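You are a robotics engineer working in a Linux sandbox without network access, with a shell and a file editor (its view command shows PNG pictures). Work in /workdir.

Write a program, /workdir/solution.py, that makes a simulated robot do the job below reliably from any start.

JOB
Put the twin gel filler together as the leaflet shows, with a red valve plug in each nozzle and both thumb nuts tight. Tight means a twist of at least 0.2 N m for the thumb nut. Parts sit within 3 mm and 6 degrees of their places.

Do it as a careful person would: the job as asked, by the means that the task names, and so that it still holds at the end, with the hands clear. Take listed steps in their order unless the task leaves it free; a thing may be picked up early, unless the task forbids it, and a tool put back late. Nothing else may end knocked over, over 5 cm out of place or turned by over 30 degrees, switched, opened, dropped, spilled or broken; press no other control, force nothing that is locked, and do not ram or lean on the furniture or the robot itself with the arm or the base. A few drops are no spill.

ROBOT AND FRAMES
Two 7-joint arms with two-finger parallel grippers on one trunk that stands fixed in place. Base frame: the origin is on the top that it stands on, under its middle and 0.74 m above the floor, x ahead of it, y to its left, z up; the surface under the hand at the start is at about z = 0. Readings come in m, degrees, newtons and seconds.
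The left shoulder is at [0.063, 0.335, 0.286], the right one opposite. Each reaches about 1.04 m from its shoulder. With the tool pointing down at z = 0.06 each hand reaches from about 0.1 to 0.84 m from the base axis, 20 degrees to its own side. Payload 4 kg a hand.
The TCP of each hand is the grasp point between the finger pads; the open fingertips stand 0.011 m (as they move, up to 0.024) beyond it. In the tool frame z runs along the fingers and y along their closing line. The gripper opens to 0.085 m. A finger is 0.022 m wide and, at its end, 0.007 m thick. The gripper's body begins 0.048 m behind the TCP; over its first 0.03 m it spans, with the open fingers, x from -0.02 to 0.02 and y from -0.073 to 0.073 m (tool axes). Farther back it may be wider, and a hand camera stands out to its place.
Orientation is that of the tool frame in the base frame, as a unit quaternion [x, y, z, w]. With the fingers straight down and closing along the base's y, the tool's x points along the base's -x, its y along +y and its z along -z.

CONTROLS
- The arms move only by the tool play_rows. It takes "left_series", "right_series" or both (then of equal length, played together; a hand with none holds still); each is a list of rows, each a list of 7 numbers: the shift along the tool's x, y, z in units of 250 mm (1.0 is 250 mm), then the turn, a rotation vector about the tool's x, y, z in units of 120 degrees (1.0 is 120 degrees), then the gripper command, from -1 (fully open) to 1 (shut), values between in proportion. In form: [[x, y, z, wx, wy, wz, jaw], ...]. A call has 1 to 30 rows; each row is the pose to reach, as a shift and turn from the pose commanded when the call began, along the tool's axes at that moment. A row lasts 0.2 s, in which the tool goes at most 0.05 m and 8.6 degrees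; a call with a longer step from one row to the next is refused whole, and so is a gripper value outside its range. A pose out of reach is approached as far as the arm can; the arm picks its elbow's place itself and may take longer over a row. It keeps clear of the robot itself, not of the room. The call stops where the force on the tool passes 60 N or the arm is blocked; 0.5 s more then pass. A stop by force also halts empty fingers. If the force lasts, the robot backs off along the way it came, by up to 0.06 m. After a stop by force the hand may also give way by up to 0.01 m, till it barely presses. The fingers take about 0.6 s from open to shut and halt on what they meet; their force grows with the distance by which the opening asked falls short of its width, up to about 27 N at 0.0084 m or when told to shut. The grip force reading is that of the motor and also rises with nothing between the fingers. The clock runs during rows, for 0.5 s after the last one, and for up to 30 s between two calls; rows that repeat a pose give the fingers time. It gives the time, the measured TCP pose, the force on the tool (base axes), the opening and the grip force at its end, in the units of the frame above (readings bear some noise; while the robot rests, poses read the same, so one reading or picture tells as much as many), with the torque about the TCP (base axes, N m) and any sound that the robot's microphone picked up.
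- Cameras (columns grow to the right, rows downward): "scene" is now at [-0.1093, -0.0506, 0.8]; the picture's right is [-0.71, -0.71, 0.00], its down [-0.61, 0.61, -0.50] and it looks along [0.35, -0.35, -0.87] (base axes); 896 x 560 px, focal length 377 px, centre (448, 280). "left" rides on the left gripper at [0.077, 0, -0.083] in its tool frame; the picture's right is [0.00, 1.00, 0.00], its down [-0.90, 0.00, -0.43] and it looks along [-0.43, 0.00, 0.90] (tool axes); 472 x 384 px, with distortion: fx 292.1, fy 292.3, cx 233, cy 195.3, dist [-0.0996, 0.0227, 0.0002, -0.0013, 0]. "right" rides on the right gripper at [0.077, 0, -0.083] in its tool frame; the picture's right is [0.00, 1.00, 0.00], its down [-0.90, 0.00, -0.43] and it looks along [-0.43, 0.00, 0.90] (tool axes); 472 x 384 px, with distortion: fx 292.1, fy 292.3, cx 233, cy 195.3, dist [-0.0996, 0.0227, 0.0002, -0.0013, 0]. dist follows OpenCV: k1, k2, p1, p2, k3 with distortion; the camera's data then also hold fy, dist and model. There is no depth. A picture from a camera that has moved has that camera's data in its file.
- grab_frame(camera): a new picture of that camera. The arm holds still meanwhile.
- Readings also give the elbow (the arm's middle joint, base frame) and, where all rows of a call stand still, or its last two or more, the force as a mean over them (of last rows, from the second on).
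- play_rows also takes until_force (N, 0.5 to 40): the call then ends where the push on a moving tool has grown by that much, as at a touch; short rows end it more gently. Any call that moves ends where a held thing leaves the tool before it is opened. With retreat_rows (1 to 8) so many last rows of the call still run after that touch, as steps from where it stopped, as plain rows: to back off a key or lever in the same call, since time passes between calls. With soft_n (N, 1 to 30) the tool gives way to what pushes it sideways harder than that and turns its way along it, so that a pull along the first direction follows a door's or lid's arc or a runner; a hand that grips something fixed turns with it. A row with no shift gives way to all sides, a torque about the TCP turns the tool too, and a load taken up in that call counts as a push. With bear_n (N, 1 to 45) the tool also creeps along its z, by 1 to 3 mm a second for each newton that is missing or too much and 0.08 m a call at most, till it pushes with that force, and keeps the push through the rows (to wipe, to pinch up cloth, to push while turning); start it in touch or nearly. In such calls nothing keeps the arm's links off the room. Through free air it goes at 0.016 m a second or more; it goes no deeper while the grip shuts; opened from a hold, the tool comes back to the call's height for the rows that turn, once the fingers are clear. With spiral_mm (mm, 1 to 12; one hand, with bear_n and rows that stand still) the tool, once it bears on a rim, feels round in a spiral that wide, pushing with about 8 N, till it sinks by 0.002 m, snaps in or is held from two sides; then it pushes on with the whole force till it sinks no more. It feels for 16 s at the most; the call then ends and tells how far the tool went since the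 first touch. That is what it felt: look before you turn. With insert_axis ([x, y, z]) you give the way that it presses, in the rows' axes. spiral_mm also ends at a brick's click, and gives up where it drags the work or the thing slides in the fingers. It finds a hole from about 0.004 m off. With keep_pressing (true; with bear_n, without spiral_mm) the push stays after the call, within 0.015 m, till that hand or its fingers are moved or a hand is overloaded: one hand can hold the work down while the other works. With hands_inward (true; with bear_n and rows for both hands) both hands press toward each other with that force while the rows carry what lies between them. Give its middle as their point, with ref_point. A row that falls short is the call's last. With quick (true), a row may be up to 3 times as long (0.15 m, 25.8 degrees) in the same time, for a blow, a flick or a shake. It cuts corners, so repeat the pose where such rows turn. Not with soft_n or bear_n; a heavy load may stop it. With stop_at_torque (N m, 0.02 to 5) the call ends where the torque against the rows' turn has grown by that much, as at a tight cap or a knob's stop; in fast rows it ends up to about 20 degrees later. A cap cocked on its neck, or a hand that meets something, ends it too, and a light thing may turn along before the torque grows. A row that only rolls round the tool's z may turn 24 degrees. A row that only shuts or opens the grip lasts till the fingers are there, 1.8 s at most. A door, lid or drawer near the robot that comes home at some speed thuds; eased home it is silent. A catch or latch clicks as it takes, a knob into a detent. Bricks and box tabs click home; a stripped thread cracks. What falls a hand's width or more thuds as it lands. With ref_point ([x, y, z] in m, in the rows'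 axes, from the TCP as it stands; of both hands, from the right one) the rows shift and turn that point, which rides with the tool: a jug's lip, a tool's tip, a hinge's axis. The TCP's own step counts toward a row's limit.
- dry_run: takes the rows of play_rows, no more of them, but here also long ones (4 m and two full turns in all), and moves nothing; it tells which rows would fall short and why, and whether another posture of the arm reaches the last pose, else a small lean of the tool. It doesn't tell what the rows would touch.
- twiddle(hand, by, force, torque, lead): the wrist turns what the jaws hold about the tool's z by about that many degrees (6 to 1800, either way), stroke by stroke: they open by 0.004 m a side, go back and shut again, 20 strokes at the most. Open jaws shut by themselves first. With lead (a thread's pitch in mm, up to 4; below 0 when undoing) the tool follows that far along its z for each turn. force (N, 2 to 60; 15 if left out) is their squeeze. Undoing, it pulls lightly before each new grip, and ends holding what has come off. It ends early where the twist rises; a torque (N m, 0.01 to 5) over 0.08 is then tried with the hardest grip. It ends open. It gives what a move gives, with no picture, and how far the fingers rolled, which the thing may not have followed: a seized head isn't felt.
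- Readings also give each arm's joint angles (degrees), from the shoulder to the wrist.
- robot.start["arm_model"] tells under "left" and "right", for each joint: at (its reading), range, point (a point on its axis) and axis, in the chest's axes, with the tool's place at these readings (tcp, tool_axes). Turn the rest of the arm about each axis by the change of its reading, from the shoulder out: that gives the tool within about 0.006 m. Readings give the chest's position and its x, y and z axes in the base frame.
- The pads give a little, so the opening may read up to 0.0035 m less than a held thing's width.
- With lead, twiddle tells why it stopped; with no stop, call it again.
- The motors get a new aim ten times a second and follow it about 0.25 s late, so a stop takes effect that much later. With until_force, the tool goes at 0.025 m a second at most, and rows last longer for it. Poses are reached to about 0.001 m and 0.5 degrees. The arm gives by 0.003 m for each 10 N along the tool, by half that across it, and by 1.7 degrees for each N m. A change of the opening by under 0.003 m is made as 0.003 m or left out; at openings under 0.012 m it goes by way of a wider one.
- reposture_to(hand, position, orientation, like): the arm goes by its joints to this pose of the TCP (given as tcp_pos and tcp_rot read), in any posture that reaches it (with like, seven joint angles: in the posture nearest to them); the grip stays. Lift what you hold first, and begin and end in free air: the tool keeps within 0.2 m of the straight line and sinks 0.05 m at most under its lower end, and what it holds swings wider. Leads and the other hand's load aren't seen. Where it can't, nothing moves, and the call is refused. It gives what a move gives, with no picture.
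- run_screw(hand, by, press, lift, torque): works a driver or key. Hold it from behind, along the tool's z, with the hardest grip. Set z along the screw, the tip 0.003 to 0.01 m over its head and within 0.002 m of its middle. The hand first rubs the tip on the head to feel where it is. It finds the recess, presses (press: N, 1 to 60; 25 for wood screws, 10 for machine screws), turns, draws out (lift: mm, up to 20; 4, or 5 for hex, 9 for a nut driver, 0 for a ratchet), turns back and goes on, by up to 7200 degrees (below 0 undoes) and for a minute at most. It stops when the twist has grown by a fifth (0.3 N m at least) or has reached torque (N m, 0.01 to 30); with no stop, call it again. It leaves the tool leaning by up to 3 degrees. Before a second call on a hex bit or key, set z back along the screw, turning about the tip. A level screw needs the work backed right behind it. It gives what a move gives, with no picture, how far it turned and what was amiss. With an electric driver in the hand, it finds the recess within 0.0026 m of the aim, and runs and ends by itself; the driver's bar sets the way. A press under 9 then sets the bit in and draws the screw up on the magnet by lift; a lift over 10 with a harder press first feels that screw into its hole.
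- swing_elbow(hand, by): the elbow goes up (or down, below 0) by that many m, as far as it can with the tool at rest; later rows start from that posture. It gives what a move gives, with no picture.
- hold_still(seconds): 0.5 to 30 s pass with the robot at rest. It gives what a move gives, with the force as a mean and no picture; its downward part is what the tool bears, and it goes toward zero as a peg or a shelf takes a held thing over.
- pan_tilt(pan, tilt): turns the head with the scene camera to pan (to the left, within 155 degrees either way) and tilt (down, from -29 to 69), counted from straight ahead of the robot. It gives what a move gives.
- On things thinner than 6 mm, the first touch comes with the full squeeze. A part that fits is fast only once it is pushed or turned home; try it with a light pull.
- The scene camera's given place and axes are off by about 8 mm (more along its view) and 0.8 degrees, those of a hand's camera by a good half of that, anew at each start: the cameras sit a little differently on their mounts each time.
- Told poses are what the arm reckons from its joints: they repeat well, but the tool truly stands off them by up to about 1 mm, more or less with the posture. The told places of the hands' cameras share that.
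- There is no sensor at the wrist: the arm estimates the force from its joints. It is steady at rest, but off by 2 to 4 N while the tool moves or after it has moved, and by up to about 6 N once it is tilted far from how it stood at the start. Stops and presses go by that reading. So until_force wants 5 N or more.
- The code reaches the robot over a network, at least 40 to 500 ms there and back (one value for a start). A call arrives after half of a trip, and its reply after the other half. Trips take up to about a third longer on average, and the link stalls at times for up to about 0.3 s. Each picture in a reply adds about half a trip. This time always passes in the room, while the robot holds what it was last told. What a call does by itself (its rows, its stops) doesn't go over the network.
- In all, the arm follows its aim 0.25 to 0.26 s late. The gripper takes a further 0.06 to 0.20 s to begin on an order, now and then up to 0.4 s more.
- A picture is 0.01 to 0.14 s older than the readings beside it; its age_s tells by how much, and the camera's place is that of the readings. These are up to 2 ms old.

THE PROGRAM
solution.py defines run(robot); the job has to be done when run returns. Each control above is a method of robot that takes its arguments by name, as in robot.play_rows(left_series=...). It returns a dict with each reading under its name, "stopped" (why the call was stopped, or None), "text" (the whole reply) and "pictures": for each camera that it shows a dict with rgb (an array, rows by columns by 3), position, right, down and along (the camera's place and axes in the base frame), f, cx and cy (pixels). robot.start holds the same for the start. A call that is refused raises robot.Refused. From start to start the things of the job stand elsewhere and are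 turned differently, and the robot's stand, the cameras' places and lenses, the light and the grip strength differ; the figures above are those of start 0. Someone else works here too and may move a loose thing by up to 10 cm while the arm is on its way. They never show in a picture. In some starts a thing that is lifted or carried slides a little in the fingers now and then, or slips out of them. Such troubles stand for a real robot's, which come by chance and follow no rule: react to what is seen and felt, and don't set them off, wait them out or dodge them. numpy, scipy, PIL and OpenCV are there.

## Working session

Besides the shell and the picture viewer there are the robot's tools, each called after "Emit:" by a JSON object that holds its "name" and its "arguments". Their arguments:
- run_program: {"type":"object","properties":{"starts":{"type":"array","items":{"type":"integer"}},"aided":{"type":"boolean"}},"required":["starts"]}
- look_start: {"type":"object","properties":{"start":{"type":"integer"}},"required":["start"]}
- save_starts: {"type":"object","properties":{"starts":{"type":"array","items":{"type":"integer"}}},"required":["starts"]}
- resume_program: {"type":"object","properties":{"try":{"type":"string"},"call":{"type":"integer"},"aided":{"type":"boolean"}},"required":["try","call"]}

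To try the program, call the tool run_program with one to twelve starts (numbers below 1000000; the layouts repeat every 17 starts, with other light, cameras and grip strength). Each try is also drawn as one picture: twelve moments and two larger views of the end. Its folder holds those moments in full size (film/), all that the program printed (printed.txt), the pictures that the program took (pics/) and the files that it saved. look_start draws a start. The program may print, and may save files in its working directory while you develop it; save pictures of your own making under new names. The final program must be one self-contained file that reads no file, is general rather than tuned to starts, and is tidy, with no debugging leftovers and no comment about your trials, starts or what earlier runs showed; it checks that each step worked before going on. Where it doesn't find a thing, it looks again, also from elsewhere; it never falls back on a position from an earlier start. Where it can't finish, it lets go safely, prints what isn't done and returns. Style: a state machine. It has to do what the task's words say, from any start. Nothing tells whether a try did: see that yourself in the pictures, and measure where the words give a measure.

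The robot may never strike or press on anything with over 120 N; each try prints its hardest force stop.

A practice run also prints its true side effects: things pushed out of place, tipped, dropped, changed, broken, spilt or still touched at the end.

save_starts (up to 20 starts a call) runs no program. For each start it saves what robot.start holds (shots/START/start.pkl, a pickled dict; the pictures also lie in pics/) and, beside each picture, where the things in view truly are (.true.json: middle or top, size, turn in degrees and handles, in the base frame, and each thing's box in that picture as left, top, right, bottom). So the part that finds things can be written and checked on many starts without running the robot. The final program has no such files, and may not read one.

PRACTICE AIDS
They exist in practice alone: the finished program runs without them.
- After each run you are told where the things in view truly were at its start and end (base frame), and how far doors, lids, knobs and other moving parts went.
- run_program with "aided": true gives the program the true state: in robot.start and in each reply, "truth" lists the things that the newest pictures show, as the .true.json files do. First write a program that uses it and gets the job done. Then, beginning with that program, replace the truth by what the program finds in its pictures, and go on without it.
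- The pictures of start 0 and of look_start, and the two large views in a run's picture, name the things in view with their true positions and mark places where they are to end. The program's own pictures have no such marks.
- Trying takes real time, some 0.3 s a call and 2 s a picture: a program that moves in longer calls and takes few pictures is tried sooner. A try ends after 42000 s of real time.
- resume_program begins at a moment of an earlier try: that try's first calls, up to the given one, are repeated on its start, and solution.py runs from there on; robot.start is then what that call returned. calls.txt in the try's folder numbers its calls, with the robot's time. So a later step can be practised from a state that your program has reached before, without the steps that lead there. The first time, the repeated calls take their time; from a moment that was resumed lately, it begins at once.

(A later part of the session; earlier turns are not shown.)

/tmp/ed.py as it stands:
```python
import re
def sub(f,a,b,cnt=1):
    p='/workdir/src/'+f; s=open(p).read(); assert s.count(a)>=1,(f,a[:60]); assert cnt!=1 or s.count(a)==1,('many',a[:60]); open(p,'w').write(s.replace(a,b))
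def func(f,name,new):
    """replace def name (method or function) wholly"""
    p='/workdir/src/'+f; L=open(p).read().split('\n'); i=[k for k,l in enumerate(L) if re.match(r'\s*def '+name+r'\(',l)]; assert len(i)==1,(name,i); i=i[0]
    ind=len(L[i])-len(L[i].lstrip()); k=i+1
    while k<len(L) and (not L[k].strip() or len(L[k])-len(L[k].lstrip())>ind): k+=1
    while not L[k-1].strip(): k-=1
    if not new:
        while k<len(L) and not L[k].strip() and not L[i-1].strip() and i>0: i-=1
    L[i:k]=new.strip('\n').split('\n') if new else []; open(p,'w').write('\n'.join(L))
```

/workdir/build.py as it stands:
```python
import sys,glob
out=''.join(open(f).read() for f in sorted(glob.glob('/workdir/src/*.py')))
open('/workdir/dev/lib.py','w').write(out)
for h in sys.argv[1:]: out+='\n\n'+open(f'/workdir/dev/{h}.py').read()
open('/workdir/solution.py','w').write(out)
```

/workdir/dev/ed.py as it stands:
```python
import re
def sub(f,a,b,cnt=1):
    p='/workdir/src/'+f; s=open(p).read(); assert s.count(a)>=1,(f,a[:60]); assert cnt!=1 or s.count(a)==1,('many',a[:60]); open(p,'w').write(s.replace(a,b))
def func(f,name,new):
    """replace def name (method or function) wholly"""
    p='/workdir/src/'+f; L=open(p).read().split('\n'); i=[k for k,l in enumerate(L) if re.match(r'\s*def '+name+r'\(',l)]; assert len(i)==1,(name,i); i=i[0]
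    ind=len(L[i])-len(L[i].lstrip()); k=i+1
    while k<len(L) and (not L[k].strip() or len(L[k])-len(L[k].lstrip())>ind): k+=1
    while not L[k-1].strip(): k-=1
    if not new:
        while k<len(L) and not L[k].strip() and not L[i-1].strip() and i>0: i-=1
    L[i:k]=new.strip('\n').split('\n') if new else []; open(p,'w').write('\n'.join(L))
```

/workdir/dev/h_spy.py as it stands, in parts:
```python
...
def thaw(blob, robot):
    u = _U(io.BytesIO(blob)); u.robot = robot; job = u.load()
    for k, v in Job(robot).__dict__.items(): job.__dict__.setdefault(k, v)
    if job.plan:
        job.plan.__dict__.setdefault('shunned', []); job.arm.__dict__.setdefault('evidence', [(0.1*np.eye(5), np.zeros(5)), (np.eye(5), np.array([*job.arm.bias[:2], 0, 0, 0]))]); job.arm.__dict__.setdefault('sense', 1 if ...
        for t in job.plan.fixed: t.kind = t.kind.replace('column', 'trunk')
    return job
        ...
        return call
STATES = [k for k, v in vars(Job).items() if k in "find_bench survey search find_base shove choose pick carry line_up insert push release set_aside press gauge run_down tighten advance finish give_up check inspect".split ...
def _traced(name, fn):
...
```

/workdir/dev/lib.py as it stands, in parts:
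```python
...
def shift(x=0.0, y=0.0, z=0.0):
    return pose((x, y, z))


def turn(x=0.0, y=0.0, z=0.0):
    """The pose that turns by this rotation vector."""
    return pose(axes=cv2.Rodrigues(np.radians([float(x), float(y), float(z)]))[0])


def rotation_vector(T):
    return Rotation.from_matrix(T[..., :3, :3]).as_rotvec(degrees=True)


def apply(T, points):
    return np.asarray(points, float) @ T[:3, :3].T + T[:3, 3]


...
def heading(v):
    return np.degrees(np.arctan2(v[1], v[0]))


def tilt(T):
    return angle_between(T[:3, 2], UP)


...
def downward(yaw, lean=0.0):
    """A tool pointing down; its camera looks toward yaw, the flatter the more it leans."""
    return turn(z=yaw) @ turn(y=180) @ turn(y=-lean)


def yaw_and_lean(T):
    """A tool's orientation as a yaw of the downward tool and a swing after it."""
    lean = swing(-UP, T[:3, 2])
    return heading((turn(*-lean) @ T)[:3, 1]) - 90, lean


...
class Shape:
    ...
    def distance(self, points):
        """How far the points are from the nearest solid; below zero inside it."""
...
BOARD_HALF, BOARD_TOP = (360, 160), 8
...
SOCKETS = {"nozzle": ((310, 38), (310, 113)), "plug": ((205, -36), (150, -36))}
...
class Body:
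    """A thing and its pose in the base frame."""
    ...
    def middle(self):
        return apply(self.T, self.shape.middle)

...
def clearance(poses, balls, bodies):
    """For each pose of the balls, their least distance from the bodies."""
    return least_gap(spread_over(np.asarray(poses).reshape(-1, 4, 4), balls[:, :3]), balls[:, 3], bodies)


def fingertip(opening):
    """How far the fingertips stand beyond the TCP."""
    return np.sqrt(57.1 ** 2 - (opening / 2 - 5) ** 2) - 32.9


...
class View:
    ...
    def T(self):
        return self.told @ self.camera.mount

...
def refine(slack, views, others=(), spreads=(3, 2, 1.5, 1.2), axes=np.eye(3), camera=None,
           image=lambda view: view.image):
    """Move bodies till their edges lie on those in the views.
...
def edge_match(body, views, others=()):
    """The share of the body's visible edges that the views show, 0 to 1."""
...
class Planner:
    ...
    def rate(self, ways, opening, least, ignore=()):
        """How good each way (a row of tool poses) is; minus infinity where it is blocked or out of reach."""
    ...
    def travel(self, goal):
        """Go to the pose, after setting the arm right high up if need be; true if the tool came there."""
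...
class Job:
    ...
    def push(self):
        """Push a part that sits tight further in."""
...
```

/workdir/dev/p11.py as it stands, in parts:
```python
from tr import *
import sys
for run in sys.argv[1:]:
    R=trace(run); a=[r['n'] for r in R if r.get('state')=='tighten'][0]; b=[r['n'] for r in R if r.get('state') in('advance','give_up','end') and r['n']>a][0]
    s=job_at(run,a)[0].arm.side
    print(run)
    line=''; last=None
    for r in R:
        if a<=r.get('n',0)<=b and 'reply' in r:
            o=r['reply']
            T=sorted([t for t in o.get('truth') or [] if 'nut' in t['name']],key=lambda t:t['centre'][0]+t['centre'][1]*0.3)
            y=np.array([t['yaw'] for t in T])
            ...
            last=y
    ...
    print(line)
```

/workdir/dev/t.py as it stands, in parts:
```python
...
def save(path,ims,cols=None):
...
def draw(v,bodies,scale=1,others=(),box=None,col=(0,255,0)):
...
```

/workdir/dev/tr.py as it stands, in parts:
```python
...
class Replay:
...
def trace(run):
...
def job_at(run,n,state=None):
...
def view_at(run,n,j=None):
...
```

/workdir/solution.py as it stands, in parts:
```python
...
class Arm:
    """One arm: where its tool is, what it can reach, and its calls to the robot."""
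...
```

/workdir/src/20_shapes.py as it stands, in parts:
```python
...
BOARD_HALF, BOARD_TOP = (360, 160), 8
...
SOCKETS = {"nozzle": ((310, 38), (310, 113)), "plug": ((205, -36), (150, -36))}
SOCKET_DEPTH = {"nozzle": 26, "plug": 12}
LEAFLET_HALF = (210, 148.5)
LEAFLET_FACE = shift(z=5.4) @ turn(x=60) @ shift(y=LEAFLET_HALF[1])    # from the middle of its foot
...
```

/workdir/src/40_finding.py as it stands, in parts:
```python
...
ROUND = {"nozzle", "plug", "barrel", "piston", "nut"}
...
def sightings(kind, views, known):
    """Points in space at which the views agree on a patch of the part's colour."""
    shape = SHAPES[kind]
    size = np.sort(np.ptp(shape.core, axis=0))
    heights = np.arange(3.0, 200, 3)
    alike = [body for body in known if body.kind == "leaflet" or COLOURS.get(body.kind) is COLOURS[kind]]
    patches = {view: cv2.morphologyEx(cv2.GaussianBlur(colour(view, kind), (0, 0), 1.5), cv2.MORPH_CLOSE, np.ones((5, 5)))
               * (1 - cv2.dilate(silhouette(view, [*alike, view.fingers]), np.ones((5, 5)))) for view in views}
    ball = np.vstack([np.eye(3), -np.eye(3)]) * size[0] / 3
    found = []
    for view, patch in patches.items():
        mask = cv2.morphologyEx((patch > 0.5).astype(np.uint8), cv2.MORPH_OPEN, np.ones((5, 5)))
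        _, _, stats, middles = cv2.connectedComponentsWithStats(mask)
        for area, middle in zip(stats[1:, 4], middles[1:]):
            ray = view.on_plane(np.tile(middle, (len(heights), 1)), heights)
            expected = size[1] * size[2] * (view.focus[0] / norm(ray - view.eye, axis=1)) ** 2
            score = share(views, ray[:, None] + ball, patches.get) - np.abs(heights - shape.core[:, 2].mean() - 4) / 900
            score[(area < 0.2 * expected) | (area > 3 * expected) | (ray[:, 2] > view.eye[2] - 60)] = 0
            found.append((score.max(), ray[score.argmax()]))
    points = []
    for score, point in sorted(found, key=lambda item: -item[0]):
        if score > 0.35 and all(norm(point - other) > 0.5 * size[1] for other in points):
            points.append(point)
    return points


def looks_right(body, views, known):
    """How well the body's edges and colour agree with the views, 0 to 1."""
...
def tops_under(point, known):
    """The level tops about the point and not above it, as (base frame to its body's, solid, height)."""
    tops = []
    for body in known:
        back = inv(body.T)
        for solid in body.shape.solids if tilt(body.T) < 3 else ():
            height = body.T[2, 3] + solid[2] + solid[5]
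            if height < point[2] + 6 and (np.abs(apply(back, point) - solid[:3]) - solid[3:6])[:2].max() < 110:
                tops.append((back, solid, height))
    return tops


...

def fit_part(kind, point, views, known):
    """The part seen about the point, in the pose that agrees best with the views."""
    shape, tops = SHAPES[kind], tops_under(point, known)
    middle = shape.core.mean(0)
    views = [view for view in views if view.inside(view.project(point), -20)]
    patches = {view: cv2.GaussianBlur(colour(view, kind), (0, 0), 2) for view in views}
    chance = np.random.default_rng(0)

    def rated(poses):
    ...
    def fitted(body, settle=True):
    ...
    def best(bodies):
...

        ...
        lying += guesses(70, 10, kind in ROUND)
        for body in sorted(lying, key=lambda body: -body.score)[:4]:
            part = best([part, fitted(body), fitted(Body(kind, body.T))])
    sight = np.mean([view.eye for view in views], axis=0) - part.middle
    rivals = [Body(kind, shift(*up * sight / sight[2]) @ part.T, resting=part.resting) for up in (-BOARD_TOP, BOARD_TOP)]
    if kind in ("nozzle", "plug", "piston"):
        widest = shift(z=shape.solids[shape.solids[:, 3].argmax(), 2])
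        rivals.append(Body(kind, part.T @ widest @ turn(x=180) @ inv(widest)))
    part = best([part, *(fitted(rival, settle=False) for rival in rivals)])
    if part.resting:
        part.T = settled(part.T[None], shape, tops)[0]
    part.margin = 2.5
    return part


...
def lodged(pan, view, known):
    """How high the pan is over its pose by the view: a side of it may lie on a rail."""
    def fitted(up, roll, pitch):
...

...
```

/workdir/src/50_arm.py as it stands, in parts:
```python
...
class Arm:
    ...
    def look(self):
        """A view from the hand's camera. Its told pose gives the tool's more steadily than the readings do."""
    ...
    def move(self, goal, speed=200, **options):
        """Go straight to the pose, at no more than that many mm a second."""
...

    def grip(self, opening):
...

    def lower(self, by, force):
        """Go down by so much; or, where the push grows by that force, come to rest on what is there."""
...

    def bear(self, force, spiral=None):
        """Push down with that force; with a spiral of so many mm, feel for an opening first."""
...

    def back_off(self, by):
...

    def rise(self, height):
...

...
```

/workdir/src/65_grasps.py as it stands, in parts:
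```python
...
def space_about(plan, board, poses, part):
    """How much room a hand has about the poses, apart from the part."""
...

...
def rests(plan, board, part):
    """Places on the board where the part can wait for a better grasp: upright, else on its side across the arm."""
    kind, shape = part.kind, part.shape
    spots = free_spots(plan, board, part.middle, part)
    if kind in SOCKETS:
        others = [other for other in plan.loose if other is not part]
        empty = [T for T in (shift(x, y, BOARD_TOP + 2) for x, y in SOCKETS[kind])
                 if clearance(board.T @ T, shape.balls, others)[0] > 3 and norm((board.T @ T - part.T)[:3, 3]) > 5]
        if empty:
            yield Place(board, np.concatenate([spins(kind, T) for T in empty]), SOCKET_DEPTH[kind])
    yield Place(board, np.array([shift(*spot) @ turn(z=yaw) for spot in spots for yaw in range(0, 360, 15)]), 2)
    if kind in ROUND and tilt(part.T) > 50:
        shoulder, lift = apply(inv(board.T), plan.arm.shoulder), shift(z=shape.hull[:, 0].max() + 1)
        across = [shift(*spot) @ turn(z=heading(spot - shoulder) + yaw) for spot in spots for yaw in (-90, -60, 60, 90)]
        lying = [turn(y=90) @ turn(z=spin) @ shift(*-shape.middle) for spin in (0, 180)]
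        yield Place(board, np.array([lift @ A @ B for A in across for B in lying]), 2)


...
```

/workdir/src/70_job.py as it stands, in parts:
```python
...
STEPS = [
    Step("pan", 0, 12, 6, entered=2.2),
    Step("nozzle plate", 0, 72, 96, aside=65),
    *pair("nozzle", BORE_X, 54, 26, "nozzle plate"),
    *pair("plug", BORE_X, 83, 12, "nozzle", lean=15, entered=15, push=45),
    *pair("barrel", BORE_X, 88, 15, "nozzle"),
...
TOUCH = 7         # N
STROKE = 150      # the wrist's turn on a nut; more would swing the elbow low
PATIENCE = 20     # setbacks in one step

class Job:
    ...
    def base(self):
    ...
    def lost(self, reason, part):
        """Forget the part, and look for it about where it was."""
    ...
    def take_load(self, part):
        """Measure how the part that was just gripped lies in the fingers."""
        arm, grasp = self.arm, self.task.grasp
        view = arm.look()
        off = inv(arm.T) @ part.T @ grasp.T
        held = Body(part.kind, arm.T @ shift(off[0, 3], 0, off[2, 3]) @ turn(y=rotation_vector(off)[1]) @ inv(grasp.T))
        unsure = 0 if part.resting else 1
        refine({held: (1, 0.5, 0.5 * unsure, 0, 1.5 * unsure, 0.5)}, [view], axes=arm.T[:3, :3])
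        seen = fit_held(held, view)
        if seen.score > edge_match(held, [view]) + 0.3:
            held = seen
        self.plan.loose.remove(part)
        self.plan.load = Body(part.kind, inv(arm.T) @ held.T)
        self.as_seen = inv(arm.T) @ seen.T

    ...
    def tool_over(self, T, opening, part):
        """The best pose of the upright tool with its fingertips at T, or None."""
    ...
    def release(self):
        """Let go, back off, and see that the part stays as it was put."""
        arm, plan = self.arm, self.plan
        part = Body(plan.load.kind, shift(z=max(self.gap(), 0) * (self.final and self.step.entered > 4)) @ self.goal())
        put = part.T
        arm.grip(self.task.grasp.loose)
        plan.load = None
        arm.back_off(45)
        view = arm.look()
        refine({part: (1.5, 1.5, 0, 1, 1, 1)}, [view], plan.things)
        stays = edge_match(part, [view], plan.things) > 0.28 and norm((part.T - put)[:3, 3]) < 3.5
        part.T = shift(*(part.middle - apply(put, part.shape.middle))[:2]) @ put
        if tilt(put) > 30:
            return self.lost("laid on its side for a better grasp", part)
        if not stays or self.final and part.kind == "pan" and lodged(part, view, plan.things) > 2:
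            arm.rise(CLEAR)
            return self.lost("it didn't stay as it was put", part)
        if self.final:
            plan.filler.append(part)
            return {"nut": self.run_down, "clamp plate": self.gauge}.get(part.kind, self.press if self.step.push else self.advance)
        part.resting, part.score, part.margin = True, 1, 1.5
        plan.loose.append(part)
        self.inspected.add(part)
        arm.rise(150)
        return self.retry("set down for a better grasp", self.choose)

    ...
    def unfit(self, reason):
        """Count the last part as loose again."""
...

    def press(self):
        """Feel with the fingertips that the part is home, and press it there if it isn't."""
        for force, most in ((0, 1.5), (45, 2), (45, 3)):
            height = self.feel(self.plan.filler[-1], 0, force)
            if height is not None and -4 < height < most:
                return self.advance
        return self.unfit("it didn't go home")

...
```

```bash
cd /workdir/dev && python3 - <<'E'
from ed import *
sub('40_finding.py','''            height = body.T[2, 3] + solid[2] + solid[5]
''','''            is_socket = body.kind == "board" and solid[6]
            height = SOCKET_FLOOR if is_socket else body.T[2, 3] + solid[2] + solid[5]
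''')
sub('20_shapes.py','''SOCKET_DEPTH = {"nozzle": 26, "plug": 12}
''','''SOCKET_FLOOR, SOCKET_DEPTH = 10, {"nozzle": 26, "plug": 12}
''')
sub('65_grasps.py','shift(x, y, BOARD_TOP + 2)','shift(x, y, SOCKET_FLOOR)')
E
cd .. && python3 build.py h_spy; cd dev; cat p2.py p6.py; python3 p2.py "('029_start42',256,(260,262,264),'plug')"; python3 p6.py 2>&1 | tail -50
```

```text
from tr import *
import lib
run,n,ms,kind=eval(sys.argv[1])
j,s=job_at(run,n); V=[view_at(run,m,j) for m in ms]
known=j.plan.things
t=time.time()
pts=sightings(kind,V,known); print(pts)
log=[]; lr=lib.looks_right
def spy(b,v,k):
    x=lr(b,v,k); log.append((x,edge_match(b,v,k),b.resting,tilt(b.T),b.middle,b.T.copy())); return x
lib.looks_right=spy
P=find_parts(kind,1,V,known); print(time.time()-t)
for l in log: print(f'{l[0]:.2f} {l[1]:.2f}',l[2],round(l[3]),l[4])
print([(t['centre'],t['tilt']) for t in V[0].truth if kind in t['name']])
save('/tmp/a.png',[draw(v,P,3,known,450) for v in V]+[cv2.resize(colour(v,kind)*255,(450,366)) for v in V],len(V))
from tr import *
import tr
ims=[]
for p in sorted(glob.glob('/workdir/runs/02[049]_start*')):
    run=p.split('/')[-1]; R=trace(run); S=[r for r in R if 'state' in r]
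    for b in S:
        if b['state']=='release':
            j=thaw(b['job'],Replay(R,b['n']))
            if j.done>0: break
            if not j.final: continue
            m=[r['n'] for r in R if r.get('call')=='grab_frame' and r['n']>b['n']][0]; v=view_at(run,m,j)
            res=[]
            for z,ax,ay in ((0,0,0),(2,4,0),(2,-4,0),(2,0,2),(2,0,-2),(4,0,0)):
                part=Body('pan',j.goal()@shift(z=z)@turn(ax,ay)); refine({part:(1.5,1.5,1,2,1,1)},[v],j.plan.things,axes=j.base.T[:3,:3]); res.append((edge_match(part,[v],j.plan.things),part))
            e,part=max(res,key=lambda x:x[0]); O=inv(j.goal())@part.T
            t=[t for t in v.truth if 'pan' in t['name']][0]
            print(run,m,'gap',round(j.gap(),1),np.array([r[0] for r in res])*100,O[:3,3],rotation_vector(O),t['tilt'],t['centre'][2], 'lodged',round(lodged(Body('pan',j.goal()),v,j.plan.things),1))
            if run[:3]=='029' and len(ims)<6: ims.append(draw(v,[res[0][1]],2,j.plan.things,640))
    tr._c.clear()
save('/tmp/a.png',ims,3)
[array([ 409. , -148.5,   27. ])]
0.370955228805542
0.71 0.86 True 0 [ 409.1 -148.9   20. ]
0.73 0.87 False 3 [ 408.8 -148.6   20.3]
0.74 0.89 False 4 [ 408.8 -148.7   20.3]
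0.14 0.49 True 0 [ 409.  -148.8   12.4]
0.34 0.43 True 0 [ 409.5 -148.9   27.6]
0.51 0.60 False 176 [ 409.3 -149.1   32.1]
[([0.522, -0.372, 0.101], 0), ([0.41, -0.149, 0.02], 0)]
020_start0 46 gap -0.0 [89.8 88.6 89.2 81.9 87.6 64.5] [-0.9 -0.1  0.3] [ 1.   0.1 -0.1] 0 0.028 lodged 0.3
020_start1 46 gap 0.3 [91.4 90.5 90.9 83.1 90.  90.5] [-0.3 -0.1  0.1] [ 0.7  0.1 -0. ] 0 0.028 lodged 0.1
020_start11 38 gap 0.4 [91.1 91.1 90.  83.6 90.6 90.3] [-0.6 -1.   0.6] [-0.8 -0.2  0.1] 0 0.028 lodged 0.6
020_start14 40 gap 0.2 [92.2 91.9 61.7 70.2 91.4 75.7] [-0.4 -0.7  0.2] [ 0.7 -0.1 -0.1] 0 0.028 lodged 0.2
020_start16 39 gap 0.0 [92.  92.4 78.7 87.4 90.7 68.6] [-0.8 -0.4  0.4] [ 1.7 -0.1 -0.3] 0 0.028 lodged 0.4
020_start3 47 gap -0.0 [91.9 90.5 62.6 83.5 89.8 66.1] [-1.1 -0.8  0.1] [ 0.9  0.2 -0. ] 0 0.028 lodged 0.1
020_start4 39 gap -0.2 [87.5 87.5 69.9 86.5 80.4 72.3] [ 0.4 -0.7  0.5] [ 1.5 -0.  -0.4] 0 0.028 lodged 0.5
020_start6 40 gap -0.2 [90.9 90.2 64.7 90.4 90.4 74.7] [-0.1 -0.2  0.3] [ 0.4 -0.   0.2] 0 0.028 lodged 0.3
024_start10 49 gap 0.9 [86.7 87.5 86.1 82.1 86.  87.1] [-0.4  0.   0.5] [ 1.5 -0.2 -0. ] 0 0.028 lodged 0.5
024_start12 39 gap -0.2 [91.9 89.2 68.8 87.8 90.3 77.6] [-0.3 -0.7  0.5] [ 0.7 -0.1  0. ] 0 0.028 lodged 0.5
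024_start13 40 gap 0.4 [92.4 91.4 92.2 90.5 91.8 72.1] [ 0.6 -0.2  0.5] [ 0.8 -0.2 -0.1] 0 0.028 lodged 0.5
024_start15 39 gap -1.2 [94.3 93.9 58.8 91.8 93.6 70.5] [-0.8 -0.5  0.4] [ 0.6 -0.3  0. ] 0 0.028 lodged 0.4
024_start2 63 gap 1.3 [79.5 78.7 77.5 90.8 75.9 92.3] [-0.5  0.6  4.7] [ 1.8 -0.  -0.4] 5 0.031 lodged 4.7
024_start5 47 gap 1.2 [93.6 93.6 93.2 92.4 93.3 71.5] [-0.  -0.1  0.3] [ 1.3 -0.2 -0.3] 0 0.028 lodged 0.3
024_start7 59 gap -0.0 [94.1 73.6 71.1 93.8 87.2 76. ] [ 0.6 -0.9  0.4] [0.7 0.2 0.1] 0 0.028 lodged 0.4
024_start8 47 gap 1.2 [91.9 91.4 66.6 73.7 89.4 73.7] [-0.3 -1.   0.3] [ 0.4 -0.  -0.1] 0 0.028 lodged 0.3
024_start9 51 gap 0.1 [86.7 86.1 86.  85.2 86.2 86. ] [-1.2  1.   0.7] [ 1.1 -0.1  0.1] 0 0.028 lodged 0.7
029_start12 40 gap -0.2 [92.2 92.  72.7 75.4 91.2 78. ] [-0.5 -1.1  0.3] [ 1.  0. -0.] 0 0.028 lodged 0.3
029_start15 40 gap -0.5 [92.2 92.1 75.4 91.1 91.6 71.8] [ 0.8 -0.6  0.5] [ 0.7 -0.1 -0.3] 0 0.028 lodged 0.5
029_start2 52 gap -0.8 [87.6 87.6 88.2 83.8 87.2 88. ] [-0.7 -0.4  2.4] [-2.6 -0.1  0. ] 0 0.028 lodged 2.4
029_start2 94 gap -0.1 [81.4 81.6 81.5 80.2 86.5 82. ] [-1.3  0.2  1.9] [-0.7 -1.  -0.2] 0 0.028 lodged 1.9
029_start2 120 gap 2.1 [80.4 82.1 83.2 76.7 83.3 84.3] [ 1.3 -0.6  3.9] [-1.  -1.7  0.1] 2 0.031 lodged 3.9
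029_start2 146 gap 0.6 [87.9 87.8 87.4 83.  87.4 87. ] [-0.6  0.5  0.3] [ 0.8 -0.2 -0.2] 0 0.028 lodged 0.3
029_start34 48 gap 0.2 [91.3 90.9 68.1 73.7 90.9 73.6] [ 0.1 -0.9  0.6] [ 0.4 -0.  -0. ] 0 0.028 lodged 0.6
029_start34 82 gap 0.4 [91.7 91.9 64.2 91.2 91.7 75.5] [ 0.2 -0.4  0.3] [ 1.3 -0.1  0. ] 0 0.028 lodged 0.3
029_start35 57 gap -0.6 [91.3 73.1 69.8 72.2 57.1 77.1] [-0.8 -1.1  0.7] [ 1.2 -0.   0.1] 0 0.028 lodged 0.7
029_start42 48 gap 0.5 [94.6 93.8 94.6 93.7 94.3 77.5] [-0.1 -0.5  0.6] [ 0.6 -0.2 -0.2] 0 0.028 lodged 0.6
029_start45 43 gap 0.2 [78.7 77.4 79.3 76.2 80.1 68. ] [-0.6  0.7  1.6] [ 1.2 -1.3  0.2] 0 0.028 lodged 1.6
029_start45 77 gap 0.6 [90.1 90.  59.2 90.9 89.  72.2] [ 1.6 -1.3  1.2] [-1.3  0.7  0.1] 0 0.028 lodged 1.2
029_start48 49 gap 2.3 [75.9 76.3 65.6 78.2 62.8 77.4] [ 0.1 -0.7  2.4] [ 0.4  2.6 -0.5] 2 0.031 lodged 2.4
029_start48 75 gap 0.2 [94.1 93.9 65.5 92.9 93.7 71. ] [ 0.1 -0.9  0.3] [ 0.9  0.2 -0.5] 0 0.028 lodged 0.3Traceback (most recent call last):
  File "/workdir/dev/p2.py", line 15, in <module>
    save('/tmp/a.png',[draw(v,P,3,known,450) for v in V]+[cv2.resize(colour(v,kind)*255,(450,366)) for v in V],len(V))
                       ~~~~^^^^^^^^^^^^^^^^^
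  File "/workdir/dev/t.py", line 20, in draw
    c=v.project(bodies[0].middle)*scale
                ~~~~~~^^^
IndexError: list index out of range
```

```bash
cd /workdir/dev && python3 - <<'E'
from ed import *
sub('40_finding.py','''    """The level tops about the point and not above it, as (base frame to its body's, solid, height)."""''','''    """The level tops about the point under which it can't lie, as (base frame to its body's, solid, height)."""''')
sub('40_finding.py','''            if height < point[2] + 6 and (np.abs(apply(back, point) - solid[:3]) - solid[3:6])[:2].max() < 110:''','''            away = (np.abs(apply(back, point) - solid[:3]) - solid[3:6])[:2].max()
            if height < max(point[2] + 6, 27) and away < 110:''')
sub('40_finding.py','''def fit_part(kind, point, views, known):''','''def slid(part):
    """Copies of a long part that lie off along its length, of which its edges tell least."""
    return [Body(part.kind, part.T @ shift(x), resting=part.resting) for x in (-10, -5, 5, 10) if part.kind not in ROUND]


def fit_part(kind, point, views, known):''')
sub('40_finding.py','''    part = best([part, *(fitted(rival, settle=False) for rival in rivals)])
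''','''    part = best([part, *(fitted(rival, settle=False) for rival in rivals)])
    part = best([part, *(fitted(rival, settle=False) for rival in slid(part))])
''')
sub('40_finding.py','''    found = []
    for part in sorted(parts, key=lambda part: -part.score):
        apart = all(norm(part.middle - other.middle) > 14 for other in found)
        if part.score > 0.26 and apart and clearance(part.T, part.shape.balls, [*known, *found])[0] > -8:''','''    solid = [body for body in known if body.kind != "board" or kind not in SOCKETS]
    found = []
    for part in sorted(parts, key=lambda part: -part.score):
        apart = all(norm(part.middle - other.middle) > 14 for other in found)
        if part.score > 0.26 and apart and clearance(part.T, part.shape.balls, [*solid, *found])[0] > -8:''')
func('40_finding.py','lodged','''
def fit_closely(part, view, others):
    """A copy of the part where a view from near by shows it."""
    copies = [Body(part.kind, part.T), *slid(part)]
    for copy in copies:
        refine({copy: (3, 3, 0, 0, 0, 3) if part.resting else (3, 3, 0.5, 1.5, 1.5, 3)}, [view], others)
    return max(copies, key=lambda copy: edge_match(copy, [view], others) - 0.001 * norm(copy.middle - part.middle))
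''')
sub('70_job.py','''        view = arm.look()
        before = part.middle
        refine({part: (3, 3, 0, 0, 0, 3) if part.resting else (3, 3, 0.5, 1.5, 1.5, 3)}, [view], plan.things)
        if looks_right(part, [view], plan.things) < 0.27 or norm(part.middle - before) > 5:
            part.T = task.T
            if norm(before - self.doubted) > 3:
                self.doubted, self.last_views = before, [view]
                return self.lost("it isn't where it was", part)
''','''        view, others = arm.look(), set(plan.things) - {part}
        seen = fit_closely(part, view, others)
        if looks_right(seen, [view], others) > 0.27 and norm(seen.middle - part.middle) < (5 if part.kind in ROUND else 12):
            part.T = seen.T
        elif norm(part.middle - self.doubted) > 3:
            self.doubted, self.last_views = part.middle, [view]
            return self.lost("it isn't where it was", part)
''')
sub('70_job.py','''        if not stays or self.final and part.kind == "pan" and lodged(part, view, plan.things) > 2:''','''        if not stays:''')
sub('70_job.py','''            return {"nut": self.run_down, "clamp plate": self.gauge}.get(part.kind, self.press if self.step.push else self.advance)
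''','''            checks = {"pan": self.try_floor, "clamp plate": self.gauge, "nut": self.run_down}
            return checks.get(part.kind, self.press if self.step.push else self.advance)
''')
func('70_job.py','feel','''
    def feel(self, part, opening, force=0, point=None):
        """Touch the part's top, or that point of it, and press on it; how far it is above where it belongs, or None."""
        arm, step = self.arm, STEPS[self.plan.filler.index(part) - 1]
        point = point or (0, 0, part.shape.height)
        x, y, z = apply(part.T, point)
        home = self.base.T[2, 3] + step.z
        tool = self.tool_over(shift(x, y, home + point[2]), opening, part)
        if tool is None:
            return None
        above = max(z - home - point[2], 0) + 8
        arm.rise(tool[2, 3] + above + 10)
        arm.grip(opening)
        if not (self.plan.travel(shift(z=above + 10) @ tool) and arm.move(shift(z=above) @ tool)):
            return None
        touched = not arm.lower(above + 7, TOUCH)
        if touched and force:
            arm.bear(force)
        arm.look()
        height = arm.T[2, 3] - tool[2, 3]
        arm.back_off(25)
        part.T[2, 3] = home + height
        return height if touched else None
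''')
sub('70_job.py','''    def press(self):''','''    def try_floor(self):
        """Feel toward two corners of its floor that the pan lies between its rails, not on one."""
        for side in (-1, 1):
            height = self.feel(self.plan.filler[-1], 0, point=(30 * side, 8 * side, 2))
            print("floor", height)
            if height is not None and height > 1.8:
                return self.unfit("it lies on a rail")
        return self.advance

    def press(self):''')
E
sed -i 's/release set_aside press/release set_aside try_floor press/' h_spy.py
cd .. && python3 build.py h_spy; cd dev; python3 p2.py "('029_start42',256,(260,262,264),'plug')" | tail -3; cat stock.py plantest.py p10.py
```

```text
0.34 0.43 True 0 [ 409.5 -148.9   27.6]
0.51 0.60 False 176 [ 409.3 -149.1   32.1]
[([0.522, -0.372, 0.101], 0), ([0.41, -0.149, 0.02], 0)]
from cal import *
def fresh(p):
    d,V,board,P=loaded(p); r=R_(); r.start=d.get('start') or fake(14).start; j=Job(r); j.arm=Arm(r,d['side']); j.arm.camera=V[0].camera; j.plan=Planner(j.arm); j.board=board
    j.plan.fixed+=[board,find_leaflet(V,board)]; j.plan.filler=[P[0]]; j.plan.loose=P[1:]
    for b in P[1:]: b.resting,b.score,b.margin=True,1,1
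    j.arm.T=V[-1].fingers.T
    return j,V
def cached(p):
    j,V=fresh(p); j.plan.loose=[Body(k,T,resting=r,score=s,margin=m) for k,T,r,s,m in pickle.load(open(p.replace('survey','stock'),'rb'))]; return j,V
if __name__=='__main__':
  for p in surveys()[int(sys.argv[1])::2]:
    j,V=fresh(p); t0=time.time(); j.take_stock(V); T=truth_bodies(V)
    pickle.dump([(b.kind,b.T,b.resting,b.score,b.margin) for b in j.plan.loose],open(p.replace('survey','stock'),'wb'))
    err=[(b.kind,min(norm(t.c-b.middle) for t in T if t.kind==b.kind)) for b in j.plan.loose]
    s=''
    for dx,dy,a in ((90,-30,20),(-70,60,-10),(30,-90,0)):
        f=[Body('base',j.base.T@shift(dx,dy)@turn(z=a))]; ok=find_filler(V[1:5],f,j.plan.fixed); s+=f' {ok} {norm(f[0].middle-j.base.middle):.1f}'
    print(p[-13:-11],len(err),[(k,round(e)) for k,e in err if e>4],s,round(time.time()-t0,1))
from stock import *
def go(j,T,tag):
    t0=time.time(); r=j.plan.route(T,22) or j.plan.route(T,8)
    j.arm.T=T
    return '' if r and time.time()-t0<2 else f' [{tag} {"NO ROUTE" if not r else ""} {time.time()-t0:.0f}s]'
for p in surveys()[int(sys.argv[1])::2]:
    j,V=cached(p); j.inspected=set(j.plan.loose); n=int(p[-13:-11]); out=[]; j.retry=lambda r,s:s
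    while j.done<len(STEPS):
        t0=time.time(); j.task=None; s=j.choose(); t=j.task; dt=time.time()-t0
        if not t:
            part=[b for b in j.plan.loose if b.kind==j.step.kind][0]
            out.append(f'{j.step.kind}: NO TASK tilt {tilt(part.T):.0f}'); j.plan.loose.remove(part); j.plan.filler.append(Body(j.step.kind,j.base.T@j.seat())); j.done+=1; j.inspected=set(j.plan.loose); continue
        part=t.part; tl=tilt(part.T); part.T=t.T; j.arm.opening=t.opening; tool=part.T@t.grasp.T
        m=go(j,tool@shift(z=-HOVER),'hover'); j.arm.T=shift(z=40)@tool; j.arm.opening=t.grasp.width
        j.plan.loose.remove(part); j.plan.load=Body(part.kind,inv(t.grasp.T))
        if not j.choose_pose(): m+=' NO POSE'
        m+=go(j,shift(*-j.step.aside*j.final*j.base.T[:3,1])@j.aim(t.place.lead+25),'over')
        j.arm.T=j.aim(0)@shift(z=-45); b=Body(part.kind,j.goal()); j.plan.load=None; j.arm.opening=t.grasp.loose
        if m or not j.final or t.grasp.lean>0 or t.score<20 or dt>5: out.append(f'{part.kind}(tilt {tl:.0f}) lean {t.grasp.lean} w {t.grasp.width} sc {t.score:.0f} {"" if j.final else "RELAY tilt %.0f"%tilt(b.T)} {dt:.0f}s{m}')
        if j.final:
            j.plan.filler.append(b)
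            if j.step.push or b.kind in('nut','clamp plate'):
                if j.tool_over(shift(*apply(b.T,(0,0,b.shape.height))),0 if j.step.push else 14,b) is None: out.append(f'{b.kind} NO FEEL')
            j.done+=1; j.arm.T=shift(z=max(0,CLEAR-j.arm.T[2,3]))@j.arm.T
        else:
            b.resting,b.score,b.margin=True,1,1.5; j.plan.loose.append(b); j.inspected.add(b); j.arm.T=shift(z=max(0,150-j.arm.T[2,3]))@j.arm.T
            if len(out)>14: break
    print(n%17,' | '.join(out),flush=True)
from tr import *
j,s=job_at('024_start13',592,'choose'); part=[p for p in j.plan.loose if p.kind=='bar'][0]
j.arm.sense=1; j.plan.shunned=[]
t=time.time(); r=way_to_shove(j.plan,j.board,part); print(time.time()-t)
Bi=inv(j.base.T); print(apply(Bi,part.middle),(Bi@r[0])[:3,3],yaw_and_lean(Bi@r[0]),Bi[:3,:3]@r[1])
```

```bash
cd /workdir/dev && python3 tr.py 029_start2 | tail -3; python3 - <<'E'
from tr import *
ims=[]
for n,ms in ((164,(160,162,164)),(178,(174,176,178))):
    j,s=job_at('029_start2',n,'shove'); part=j.hemmed_in; Bi=inv(j.base.T)
    print(n,(Bi@part.T)[:3,3],rotation_vector(Bi@part.T),part.score,[(b.kind,apply(Bi,b.middle)) for b in j.plan.loose if norm(b.middle-part.middle)<220], apply(Bi,j.arm.shoulder))
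    for m in ms:
        try: ims.append(draw(view_at('029_start2',m,j),[part],1,j.plan.things))
        except Exception as e: print(m,e)
save('/tmp/a.png',ims,3)
E
```

```text
 pan: 0 find_bench, 3 survey, 25 choose, 25 search, 34 choose, 34 pick, 42 carry, 44 line_up, 47 insert, 49 release, 53 search, 60 choose, 60 shove, 60 search, 68 choose, 68 shove, 68 search, 76 choose, 76 pick, 84 carry, 86 line_up, 89 insert, 91 release, 95 search, 102 choose, 102 pick, 110 carry, 112 line_up, 115 insert, 117 release, 121 search, 128 choose, 128 pick, 136 carry, 138 line_up, 141 insert, 143 release, 146 advance, 
 nozzle plate: 147 choose, 147 pick, 155 carry, 157 search, 164 choose, 164 shove, 170 search, 178 choose, 178 shove, 178 search, 186 choose, 186 shove, 186 search, 201 choose, 201 shove, 201 search, 208 choose, 208 give_up, 209 end, 
164 [ -3.9 -58.2  10.7] [24.2 -0.1  0.2] 0.7171728979420875 [('bar', array([ 151. , -172.8,    7. ])), ('plug', array([  36.8, -180.1,    9.6])), ('piston', array([  5.4, 155. ,  39.5])), ('barrel', array([152.5,  26.7,  28.1])), ('nozzle plate', array([ -3.9, -59.8,  14.3]))] [ 422.7 -190.5  277.8]
178 [-33.2 -59.6  10. ] [   0.1   35.3 -176.3] 0.7344949280598752 [('clamp plate', array([-244.3,  -94.1,   14. ])), ('bar', array([ 151. , -172.8,    7. ])), ('plug', array([  36.8, -180.1,    9.6])), ('barrel', array([152.5,  26.7,  28.1])), ('nozzle plate', array([-33.2, -61.2,  13.7]))] [ 422.7 -190.5  277.8]
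```

View /tmp/a.png

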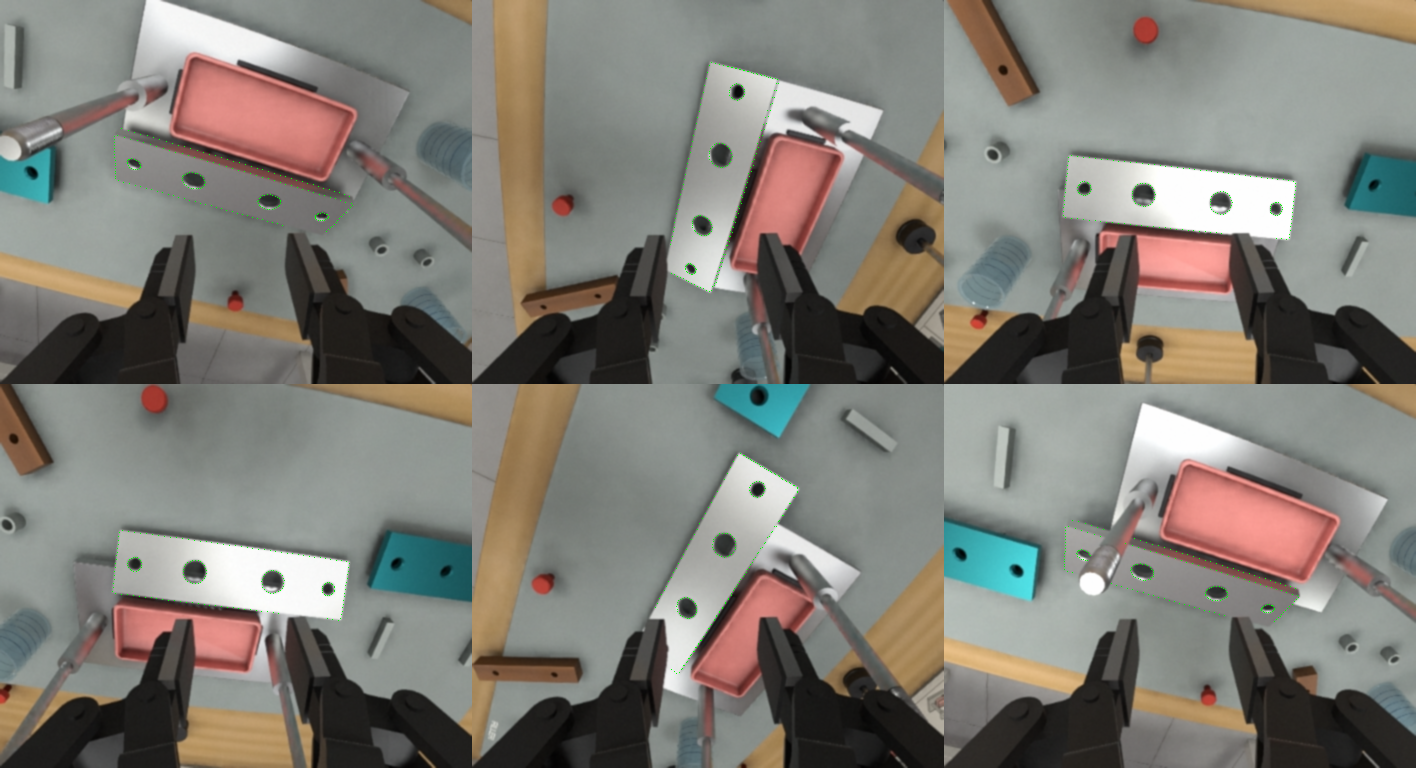

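```bash
cd /workdir/dev && python3 - <<'E'
from ed import *
func('65_grasps.py','way_to_shove','''
def openings(plan, board, part):
    """The directions in which the part can slide, each with how far it should and what room that gains."""
    def beyond_board(points):
        return np.maximum((np.abs(apply(inv(board.T), points)[..., :2]) - BOARD_HALF + 20).max(-1), 0)

    others = [thing for thing in plan.things if thing is not part]
    foot = np.array([*part.middle[:2], apply(part.T, part.shape.hull)[:, 2].min()])
    lifted, lengths = shift(z=2) @ part.T, np.arange(10, 161, 10)
    least = min(clearance(lifted, part.shape.balls, others)[0], 1) - 0.5 - 0.06 * lengths
    for yaw in heading(part.T[:3, 0]) + np.arange(0, 360, 15):
        moves = np.array([shift(*length * turn(z=yaw)[:3, 0]) for length in lengths])
        free = clearance(moves @ lifted, part.shape.balls, others) > least
        free &= beyond_board(foot + moves[:, :3, 3]) < beyond_board(foot) + 5
        gain = np.minimum(space_about(plan, board, moves @ shift(*foot), part), 10) - 0.05 * lengths
        gain[~np.logical_and.accumulate(free) | (lengths < 30)] = -np.inf
        if np.isfinite(gain.max()):
            yield shift(*foot) @ turn(z=yaw), lengths[gain.argmax()], gain.max()


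def pushes(plan, board, part):
    """Where the fingertips can begin a push along their pose's x, with its length and its merit."""
    on_edge = part.kind not in ROUND and 45 < tilt(part.T) < 135
    sheet = np.array([(x, 0, z) for x in range(-110, 111, 2) for z in range(1, 110, 2)])
    for frame, length, gain in openings(plan, board, part):
        width = apply(inv(frame) @ part.T, part.shape.hull)[:, 1].max()
        for aside in np.array([0, 0.45, -0.45, 0.85, -0.85][:1 if width < 25 else 5]) * width:
            x, _, z = sheet[part.shape.distance(apply(inv(part.T) @ frame @ shift(y=aside), sheet)) < 1.5].T
            heights = np.arange(3, z.max(initial=0) - 1, 3)
            for height in heights[::-1][2:5] if on_edge else heights[:8]:
                for behind in (18, 11):
                    start = frame @ shift(x[z > height - 3].min() - behind, aside, height)
                    tips = np.array([(ahead, 0, 7, 7) for ahead in range(0, length, 8)])
                    if clearance(start, tips, set(plan.things) - {part})[0] > 1:
                        yield start, length + behind - 8, gain - 0.08 * abs(aside) - 0.1 * (height - behind)


def way_to_shove(plan, board, part):
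    """The tool's first pose and the straight way in which the shut fingers push the part into the open, or None."""
    for start, length, _ in sorted(pushes(plan, board, part), key=lambda push: -push[2])[:400]:
        tools = np.array([start @ shift(z=abs(lean) / 6) @ downward(facing, lean) @ shift(z=-fingertip(0))
                          for facing in range(0, 360, 30) for lean in (0, 20, -20, 40, -40)])
        way = length * start[:3, 0]
        score = plan.rate(np.stack([shift(z=up) @ tools for up in (0, 15, 30, 50)], 1), 0, 1)
        if np.isfinite(score.max()):
            score += plan.rate(np.stack([shift(*t * way) @ tools for t in np.linspace(0.1, 1, 8)], 1), 0, 1, [part])
        if np.isfinite(score.max()):
            return tools[score.argmax()], way
    return None
''')
E
cd .. && python3 build.py h_spy; cd dev; cat > p10.py <<'E'
from tr import *
for run,n in (('024_start13',592),('029_start2',164),('029_start2',178)):
    j,s=job_at(run,n,'choose'); part=[p for p in j.plan.loose if p.kind==j.step.kind][0]
    t=time.time(); P=list(pushes(j.plan,j.board,part)); t1=time.time()-t; r=way_to_shove(j.plan,j.board,part); print(len(P),t1,time.time()-t-t1)
    Bi=inv(j.base.T); print(apply(Bi,part.middle),r and (apply(Bi@r[0],(0,0,24)),yaw_and_lean(Bi@r[0]),Bi[:3,:3]@r[1]))
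E
python3 p10.py
```

```text
33 0.29946160316467285 0.4141099452972412
[-18.  -68.7   7. ] (array([-89. , -67.1,   6.3]), (np.float64(-267.05161314127355), array([20.,  1., -0.])), array([ 89.1, -45.5,  -0. ]))
272 0.5789282321929932 0.7192654609680176
[ -3.9 -59.8  14.3] (array([ 87.6, -21. ,  21.5]), (np.float64(-14.814869019445354), array([ 5.1, 19.3, -0. ])), array([-56.4, -56.8,   0. ]))
223 0.47330784797668457 0.5841498374938965
[-33.2 -61.2  13.7] (array([-76.1, -17.3,  22. ]), (np.float64(-269.8261755643114), array([40. ,  0.1, -0. ])), array([  0.2, -60. ,  -0. ]))
```

```bash
cd /workdir/dev && sed -i "s/            if j.step.push or b.kind in('nut','clamp plate'):/            if b.kind=='pan':\n                for sd in(-1,1):\n                    if j.tool_over(shift(*apply(b.T,(30*sd,8*sd,2))),0,b) is None: out.append('pan NO FEEL')\n            if j.step.push or b.kind in('nut','clamp plate'):/" plantest.py && (python3 stock.py 0 > /tmp/s0 2>&1 & python3 stock.py 1 > /tmp/s1 2>&1; wait; cat /tmp/s0 /tmp/s1 | cut -c1-90; python3 plantest.py 0 > /tmp/s0 2>&1 & python3 plantest.py 1 >/tmp/s1 2>&1; wait; grep -h "NO \|Error" /tmp/s0 /tmp/s1 | cut -c1-250; wc -l /tmp/s0 /tmp/s1); echo '[["029_start2",164]]' > resume.json
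```

```text
14 14 []  True 0.0 True 0.0 True 0.0 21.9
20 14 []  True 0.0 True 0.0 True 0.0 21.1
24 14 []  True 0.1 True 0.1 True 0.1 25.5
27 14 []  True 0.1 True 0.1 True 0.1 22.4
17 14 []  True 0.0 True 0.0 True 0.0 25.1
29 14 []  True 0.0 True 0.0 True 0.0 23.9
18 14 []  True 0.1 True 0.1 True 0.1 21.9
23 14 []  True 0.1 True 0.1 True 0.1 24.1
33 14 []  True 0.1 True 0.1 True 0.1 25.9
19 14 []  True 0.1 True 0.1 True 0.1 24.7
22 14 [('barrel', 5)]  True 0.1 True 0.1 True 0.1 22.3
26 14 []  True 0.2 True 0.2 True 0.2 24.0
30 14 []  True 0.0 True 0.0 True 0.0 25.2
25 14 [('barrel', 4)]  True 0.1 True 0.1 True 0.1 26.1
32 14 []  True 0.1 True 0.1 True 0.1 23.7
21 14 []  True 0.1 True 0.1 True 0.1 25.3
28 14 []  True 0.0 True 0.0 True 0.0 23.3
   9 /tmp/s0
   8 /tmp/s1
  17 total
```

```bash
cd /workdir
cat dev/resume.json; python3 build.py h_spy; grep -c "def pushes\|def try_floor\|def wring" solution.py
```

```text
[["029_start2",164]]
3
```

Emit:
{"name": "resume_program", "arguments": {"try": "029_start2", "call": 164, "aided": true}}

```text
start 2: the program ran to its end; ended at 1217 s after 564 calls; force stops 0; side effects: none; picture: runs/031_start2/film.png
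truly, at the start (base frame, m): drip pan middle [0.667, 0.489, 0.014], turned 32.0 degrees; nozzle plate middle [0.658, 0.679, 0.022], turned -135.0 degrees; nozzle middle [0.363, 0.221, 0.029], turned 95.0 degrees; valve plug middle [0.339, 0.6, 0.018], turned -10.0 degrees; barrel middle [0.401, 0.371, 0.036], turned -173.0 degrees; piston middle [0.597, 0.385, 0.047], turned -123.0 degrees; nozzle middle [0.167, 0.247, 0.021], turned 155.0 degrees; valve plug middle [0.437, 0.264, 0.01], turned 62.0 degrees; barrel middle [0.224, 0.425, 0.036], turned -176.0 degrees; piston middle [0.347, 0.29, 0.055], turned 130.0 degrees; clamp plate middle [0.599, 0.737, 0.022], turned -135.0 degrees; push bar middle [0.263, 0.515, 0.015], turned -17.0 degrees; thumb nut middle [0.294, 0.167, 0.006], turned -55.0 degrees; thumb nut middle [0.307, 0.11, 0.006], turned -158.0 degrees; filler board middle [0.46, 0.53, 0.018], turned -135.0 degrees; filler base middle [0.492, 0.498, 0.092], turned -135.0 degrees
truly, at the end (base frame, m): drip pan middle [0.492, 0.499, 0.028], turned 44.0 degrees; nozzle plate middle [0.491, 0.498, 0.084], turned -135.0 degrees; nozzle middle [0.469, 0.476, 0.082], turned 166.0 degrees; piston middle [0.515, 0.521, 0.15], turned 126.0 degrees; clamp plate middle [0.492, 0.498, 0.156], turned -135.0 degrees; push bar middle [0.492, 0.498, 0.193], turned 46.0 degrees; thumb nut middle [0.435, 0.443, 0.166], turned -118.0 degrees; thumb nut middle [0.548, 0.555, 0.166], turned -147.0 degrees; filler base middle [0.491, 0.499, 0.092], turned -135.0 degrees; filler board middle [0.46, 0.53, 0.018], turned -135.0 degrees; leaflet middle [0.713, 0.247, 0.133], turned -137.0 degrees
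nozzle plate: no grasp reaches it
nozzle plate: pushed aside
nozzle plate: no grasp reaches it
nozzle plate: pushed aside
nozzle plate: no grasp reaches it
nozzle plate: pushed aside
nozzle plate: no grasp reaches it
nozzle plate: pushed aside
nozzle plate: no grasp reaches it
nozzle plate: pushed aside
nozzle plate: in place
nozzle: in place
nozzle: in place
plug: in place
plug: in place
barrel: in place
barrel: in place
piston: in place
piston: in place
clamp plate: it slipped out of the fingers
clamp plate: in place
nut: in place
nut: in place
bar: in place
The filler is put together.
```

```bash
cd /workdir/dev && python3 - <<'E'
from tr import *
R=trace('031_start2')
for r in R:
    if r.get('state') in('shove','pick') and r['n']<260:
        j=thaw(r['job'],Replay(R,0)); Bi=inv(j.base.T); p=j.hemmed_in if r['state']=='shove' else j.task.part
        print(r['n'],r['state'],apply(Bi,p.middle),rotation_vector(Bi@p.T),round(p.score,2))
    elif 'reply' in r and r['args'].get('until_force') and 164<r['n']<260:
        o=r['reply']; print('   ',r['n'],apply(Bi,1000*np.array(o['left_tcp_pos'])),np.array(o['left_contact_force'])@Bi[:3,:3].T,(o['stopped'] or '')[:40])
E
python3 p11.py 031_start2
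```

```text
164 shove [ -3.9 -59.8  14.3] [24.2 -0.1  0.2] 0.72
    167 [ 94.  -23.5  45.5] [ 1.1 -0.5 -0.9] 
    168 [ 37.3 -80.6  45.5] [ 1.7  0.4 -1. ] 
185 shove [-10.5 -80.4   9.2] [13.4 -0.2  0.3] 0.58
    188 [-12.6 -54.2  41.7] [ 0.6  0.1 -2.6] 
    189 [-11.7 -94.2  41.5] [ 0.1  0.4 -2.4] 
206 shove [-10.5 -80.8   4. ] [ 0.  0. -0.] 0.6
    209 [100.  -83.2  27.2] [-0.   0.8 -1.2] 
    210 [  39.4 -118.2   27.2] [ 2.5 -0.2 -1.5] 
227 shove [-58.2 -81.6  20.9] [  3.5  60.  163.4] 0.28
    230 [-62.3 -61.1  37.7] [ 0.4 -1.1 -2.4] 
    231 [ -56.4 -101.2   38. ] [ 1.6  0.9 -1.7] 
241 shove [-58.3 -85.    3.3] [ -0.6  -1.8 173.5] 0.78
    244 [-168.   -43.4   24.2] [-0.3  1.  -0.5] 
    245 [-133.9  -56.3   24.6] [ 0.2  2.1 -0.7] stopped in row 2 (left hand): the force 
255 pick [-31.3 -97.5   4. ] [ 0.   0.  -7.2] 0.71
031_start2

   T0.41 turned[150   0] T0.39 turned[9 0] T0.41 turned[2 0] T0.43 turned[4 0] T0.57 turned[1 0] T0.05 turned[1 0] T0.39 turned[1 0] T0.14 turned[0 0] T0.23 turned[1 0]
   T0.16 turned[  0 130] T0.38 turned[ 0 10] T0.30 turned[0 3] T0.54 turned[0 4] T0.20 turned[0 0] T0.34 turned[0 0] T-0.02 turned[0 0] T0.32 turned[0 0] T0.32 turned[0 0]
   T0.20 turned[0 0] T0.49 turned[0 0] T0.22 turned[0 0] T0.44 turned[0 0] T0.37 turned[0 0] T0.12 turned[0 0] T0.53 turned[0 0] T0.18 turned[0 0] T0.31 turned[0 0]
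```

```bash
cd /workdir && sed -i 's/^PATIENCE = 20 /PATIENCE = 32 /' src/70_job.py && python3 build.py h_spy
```

```text
(no output)
```

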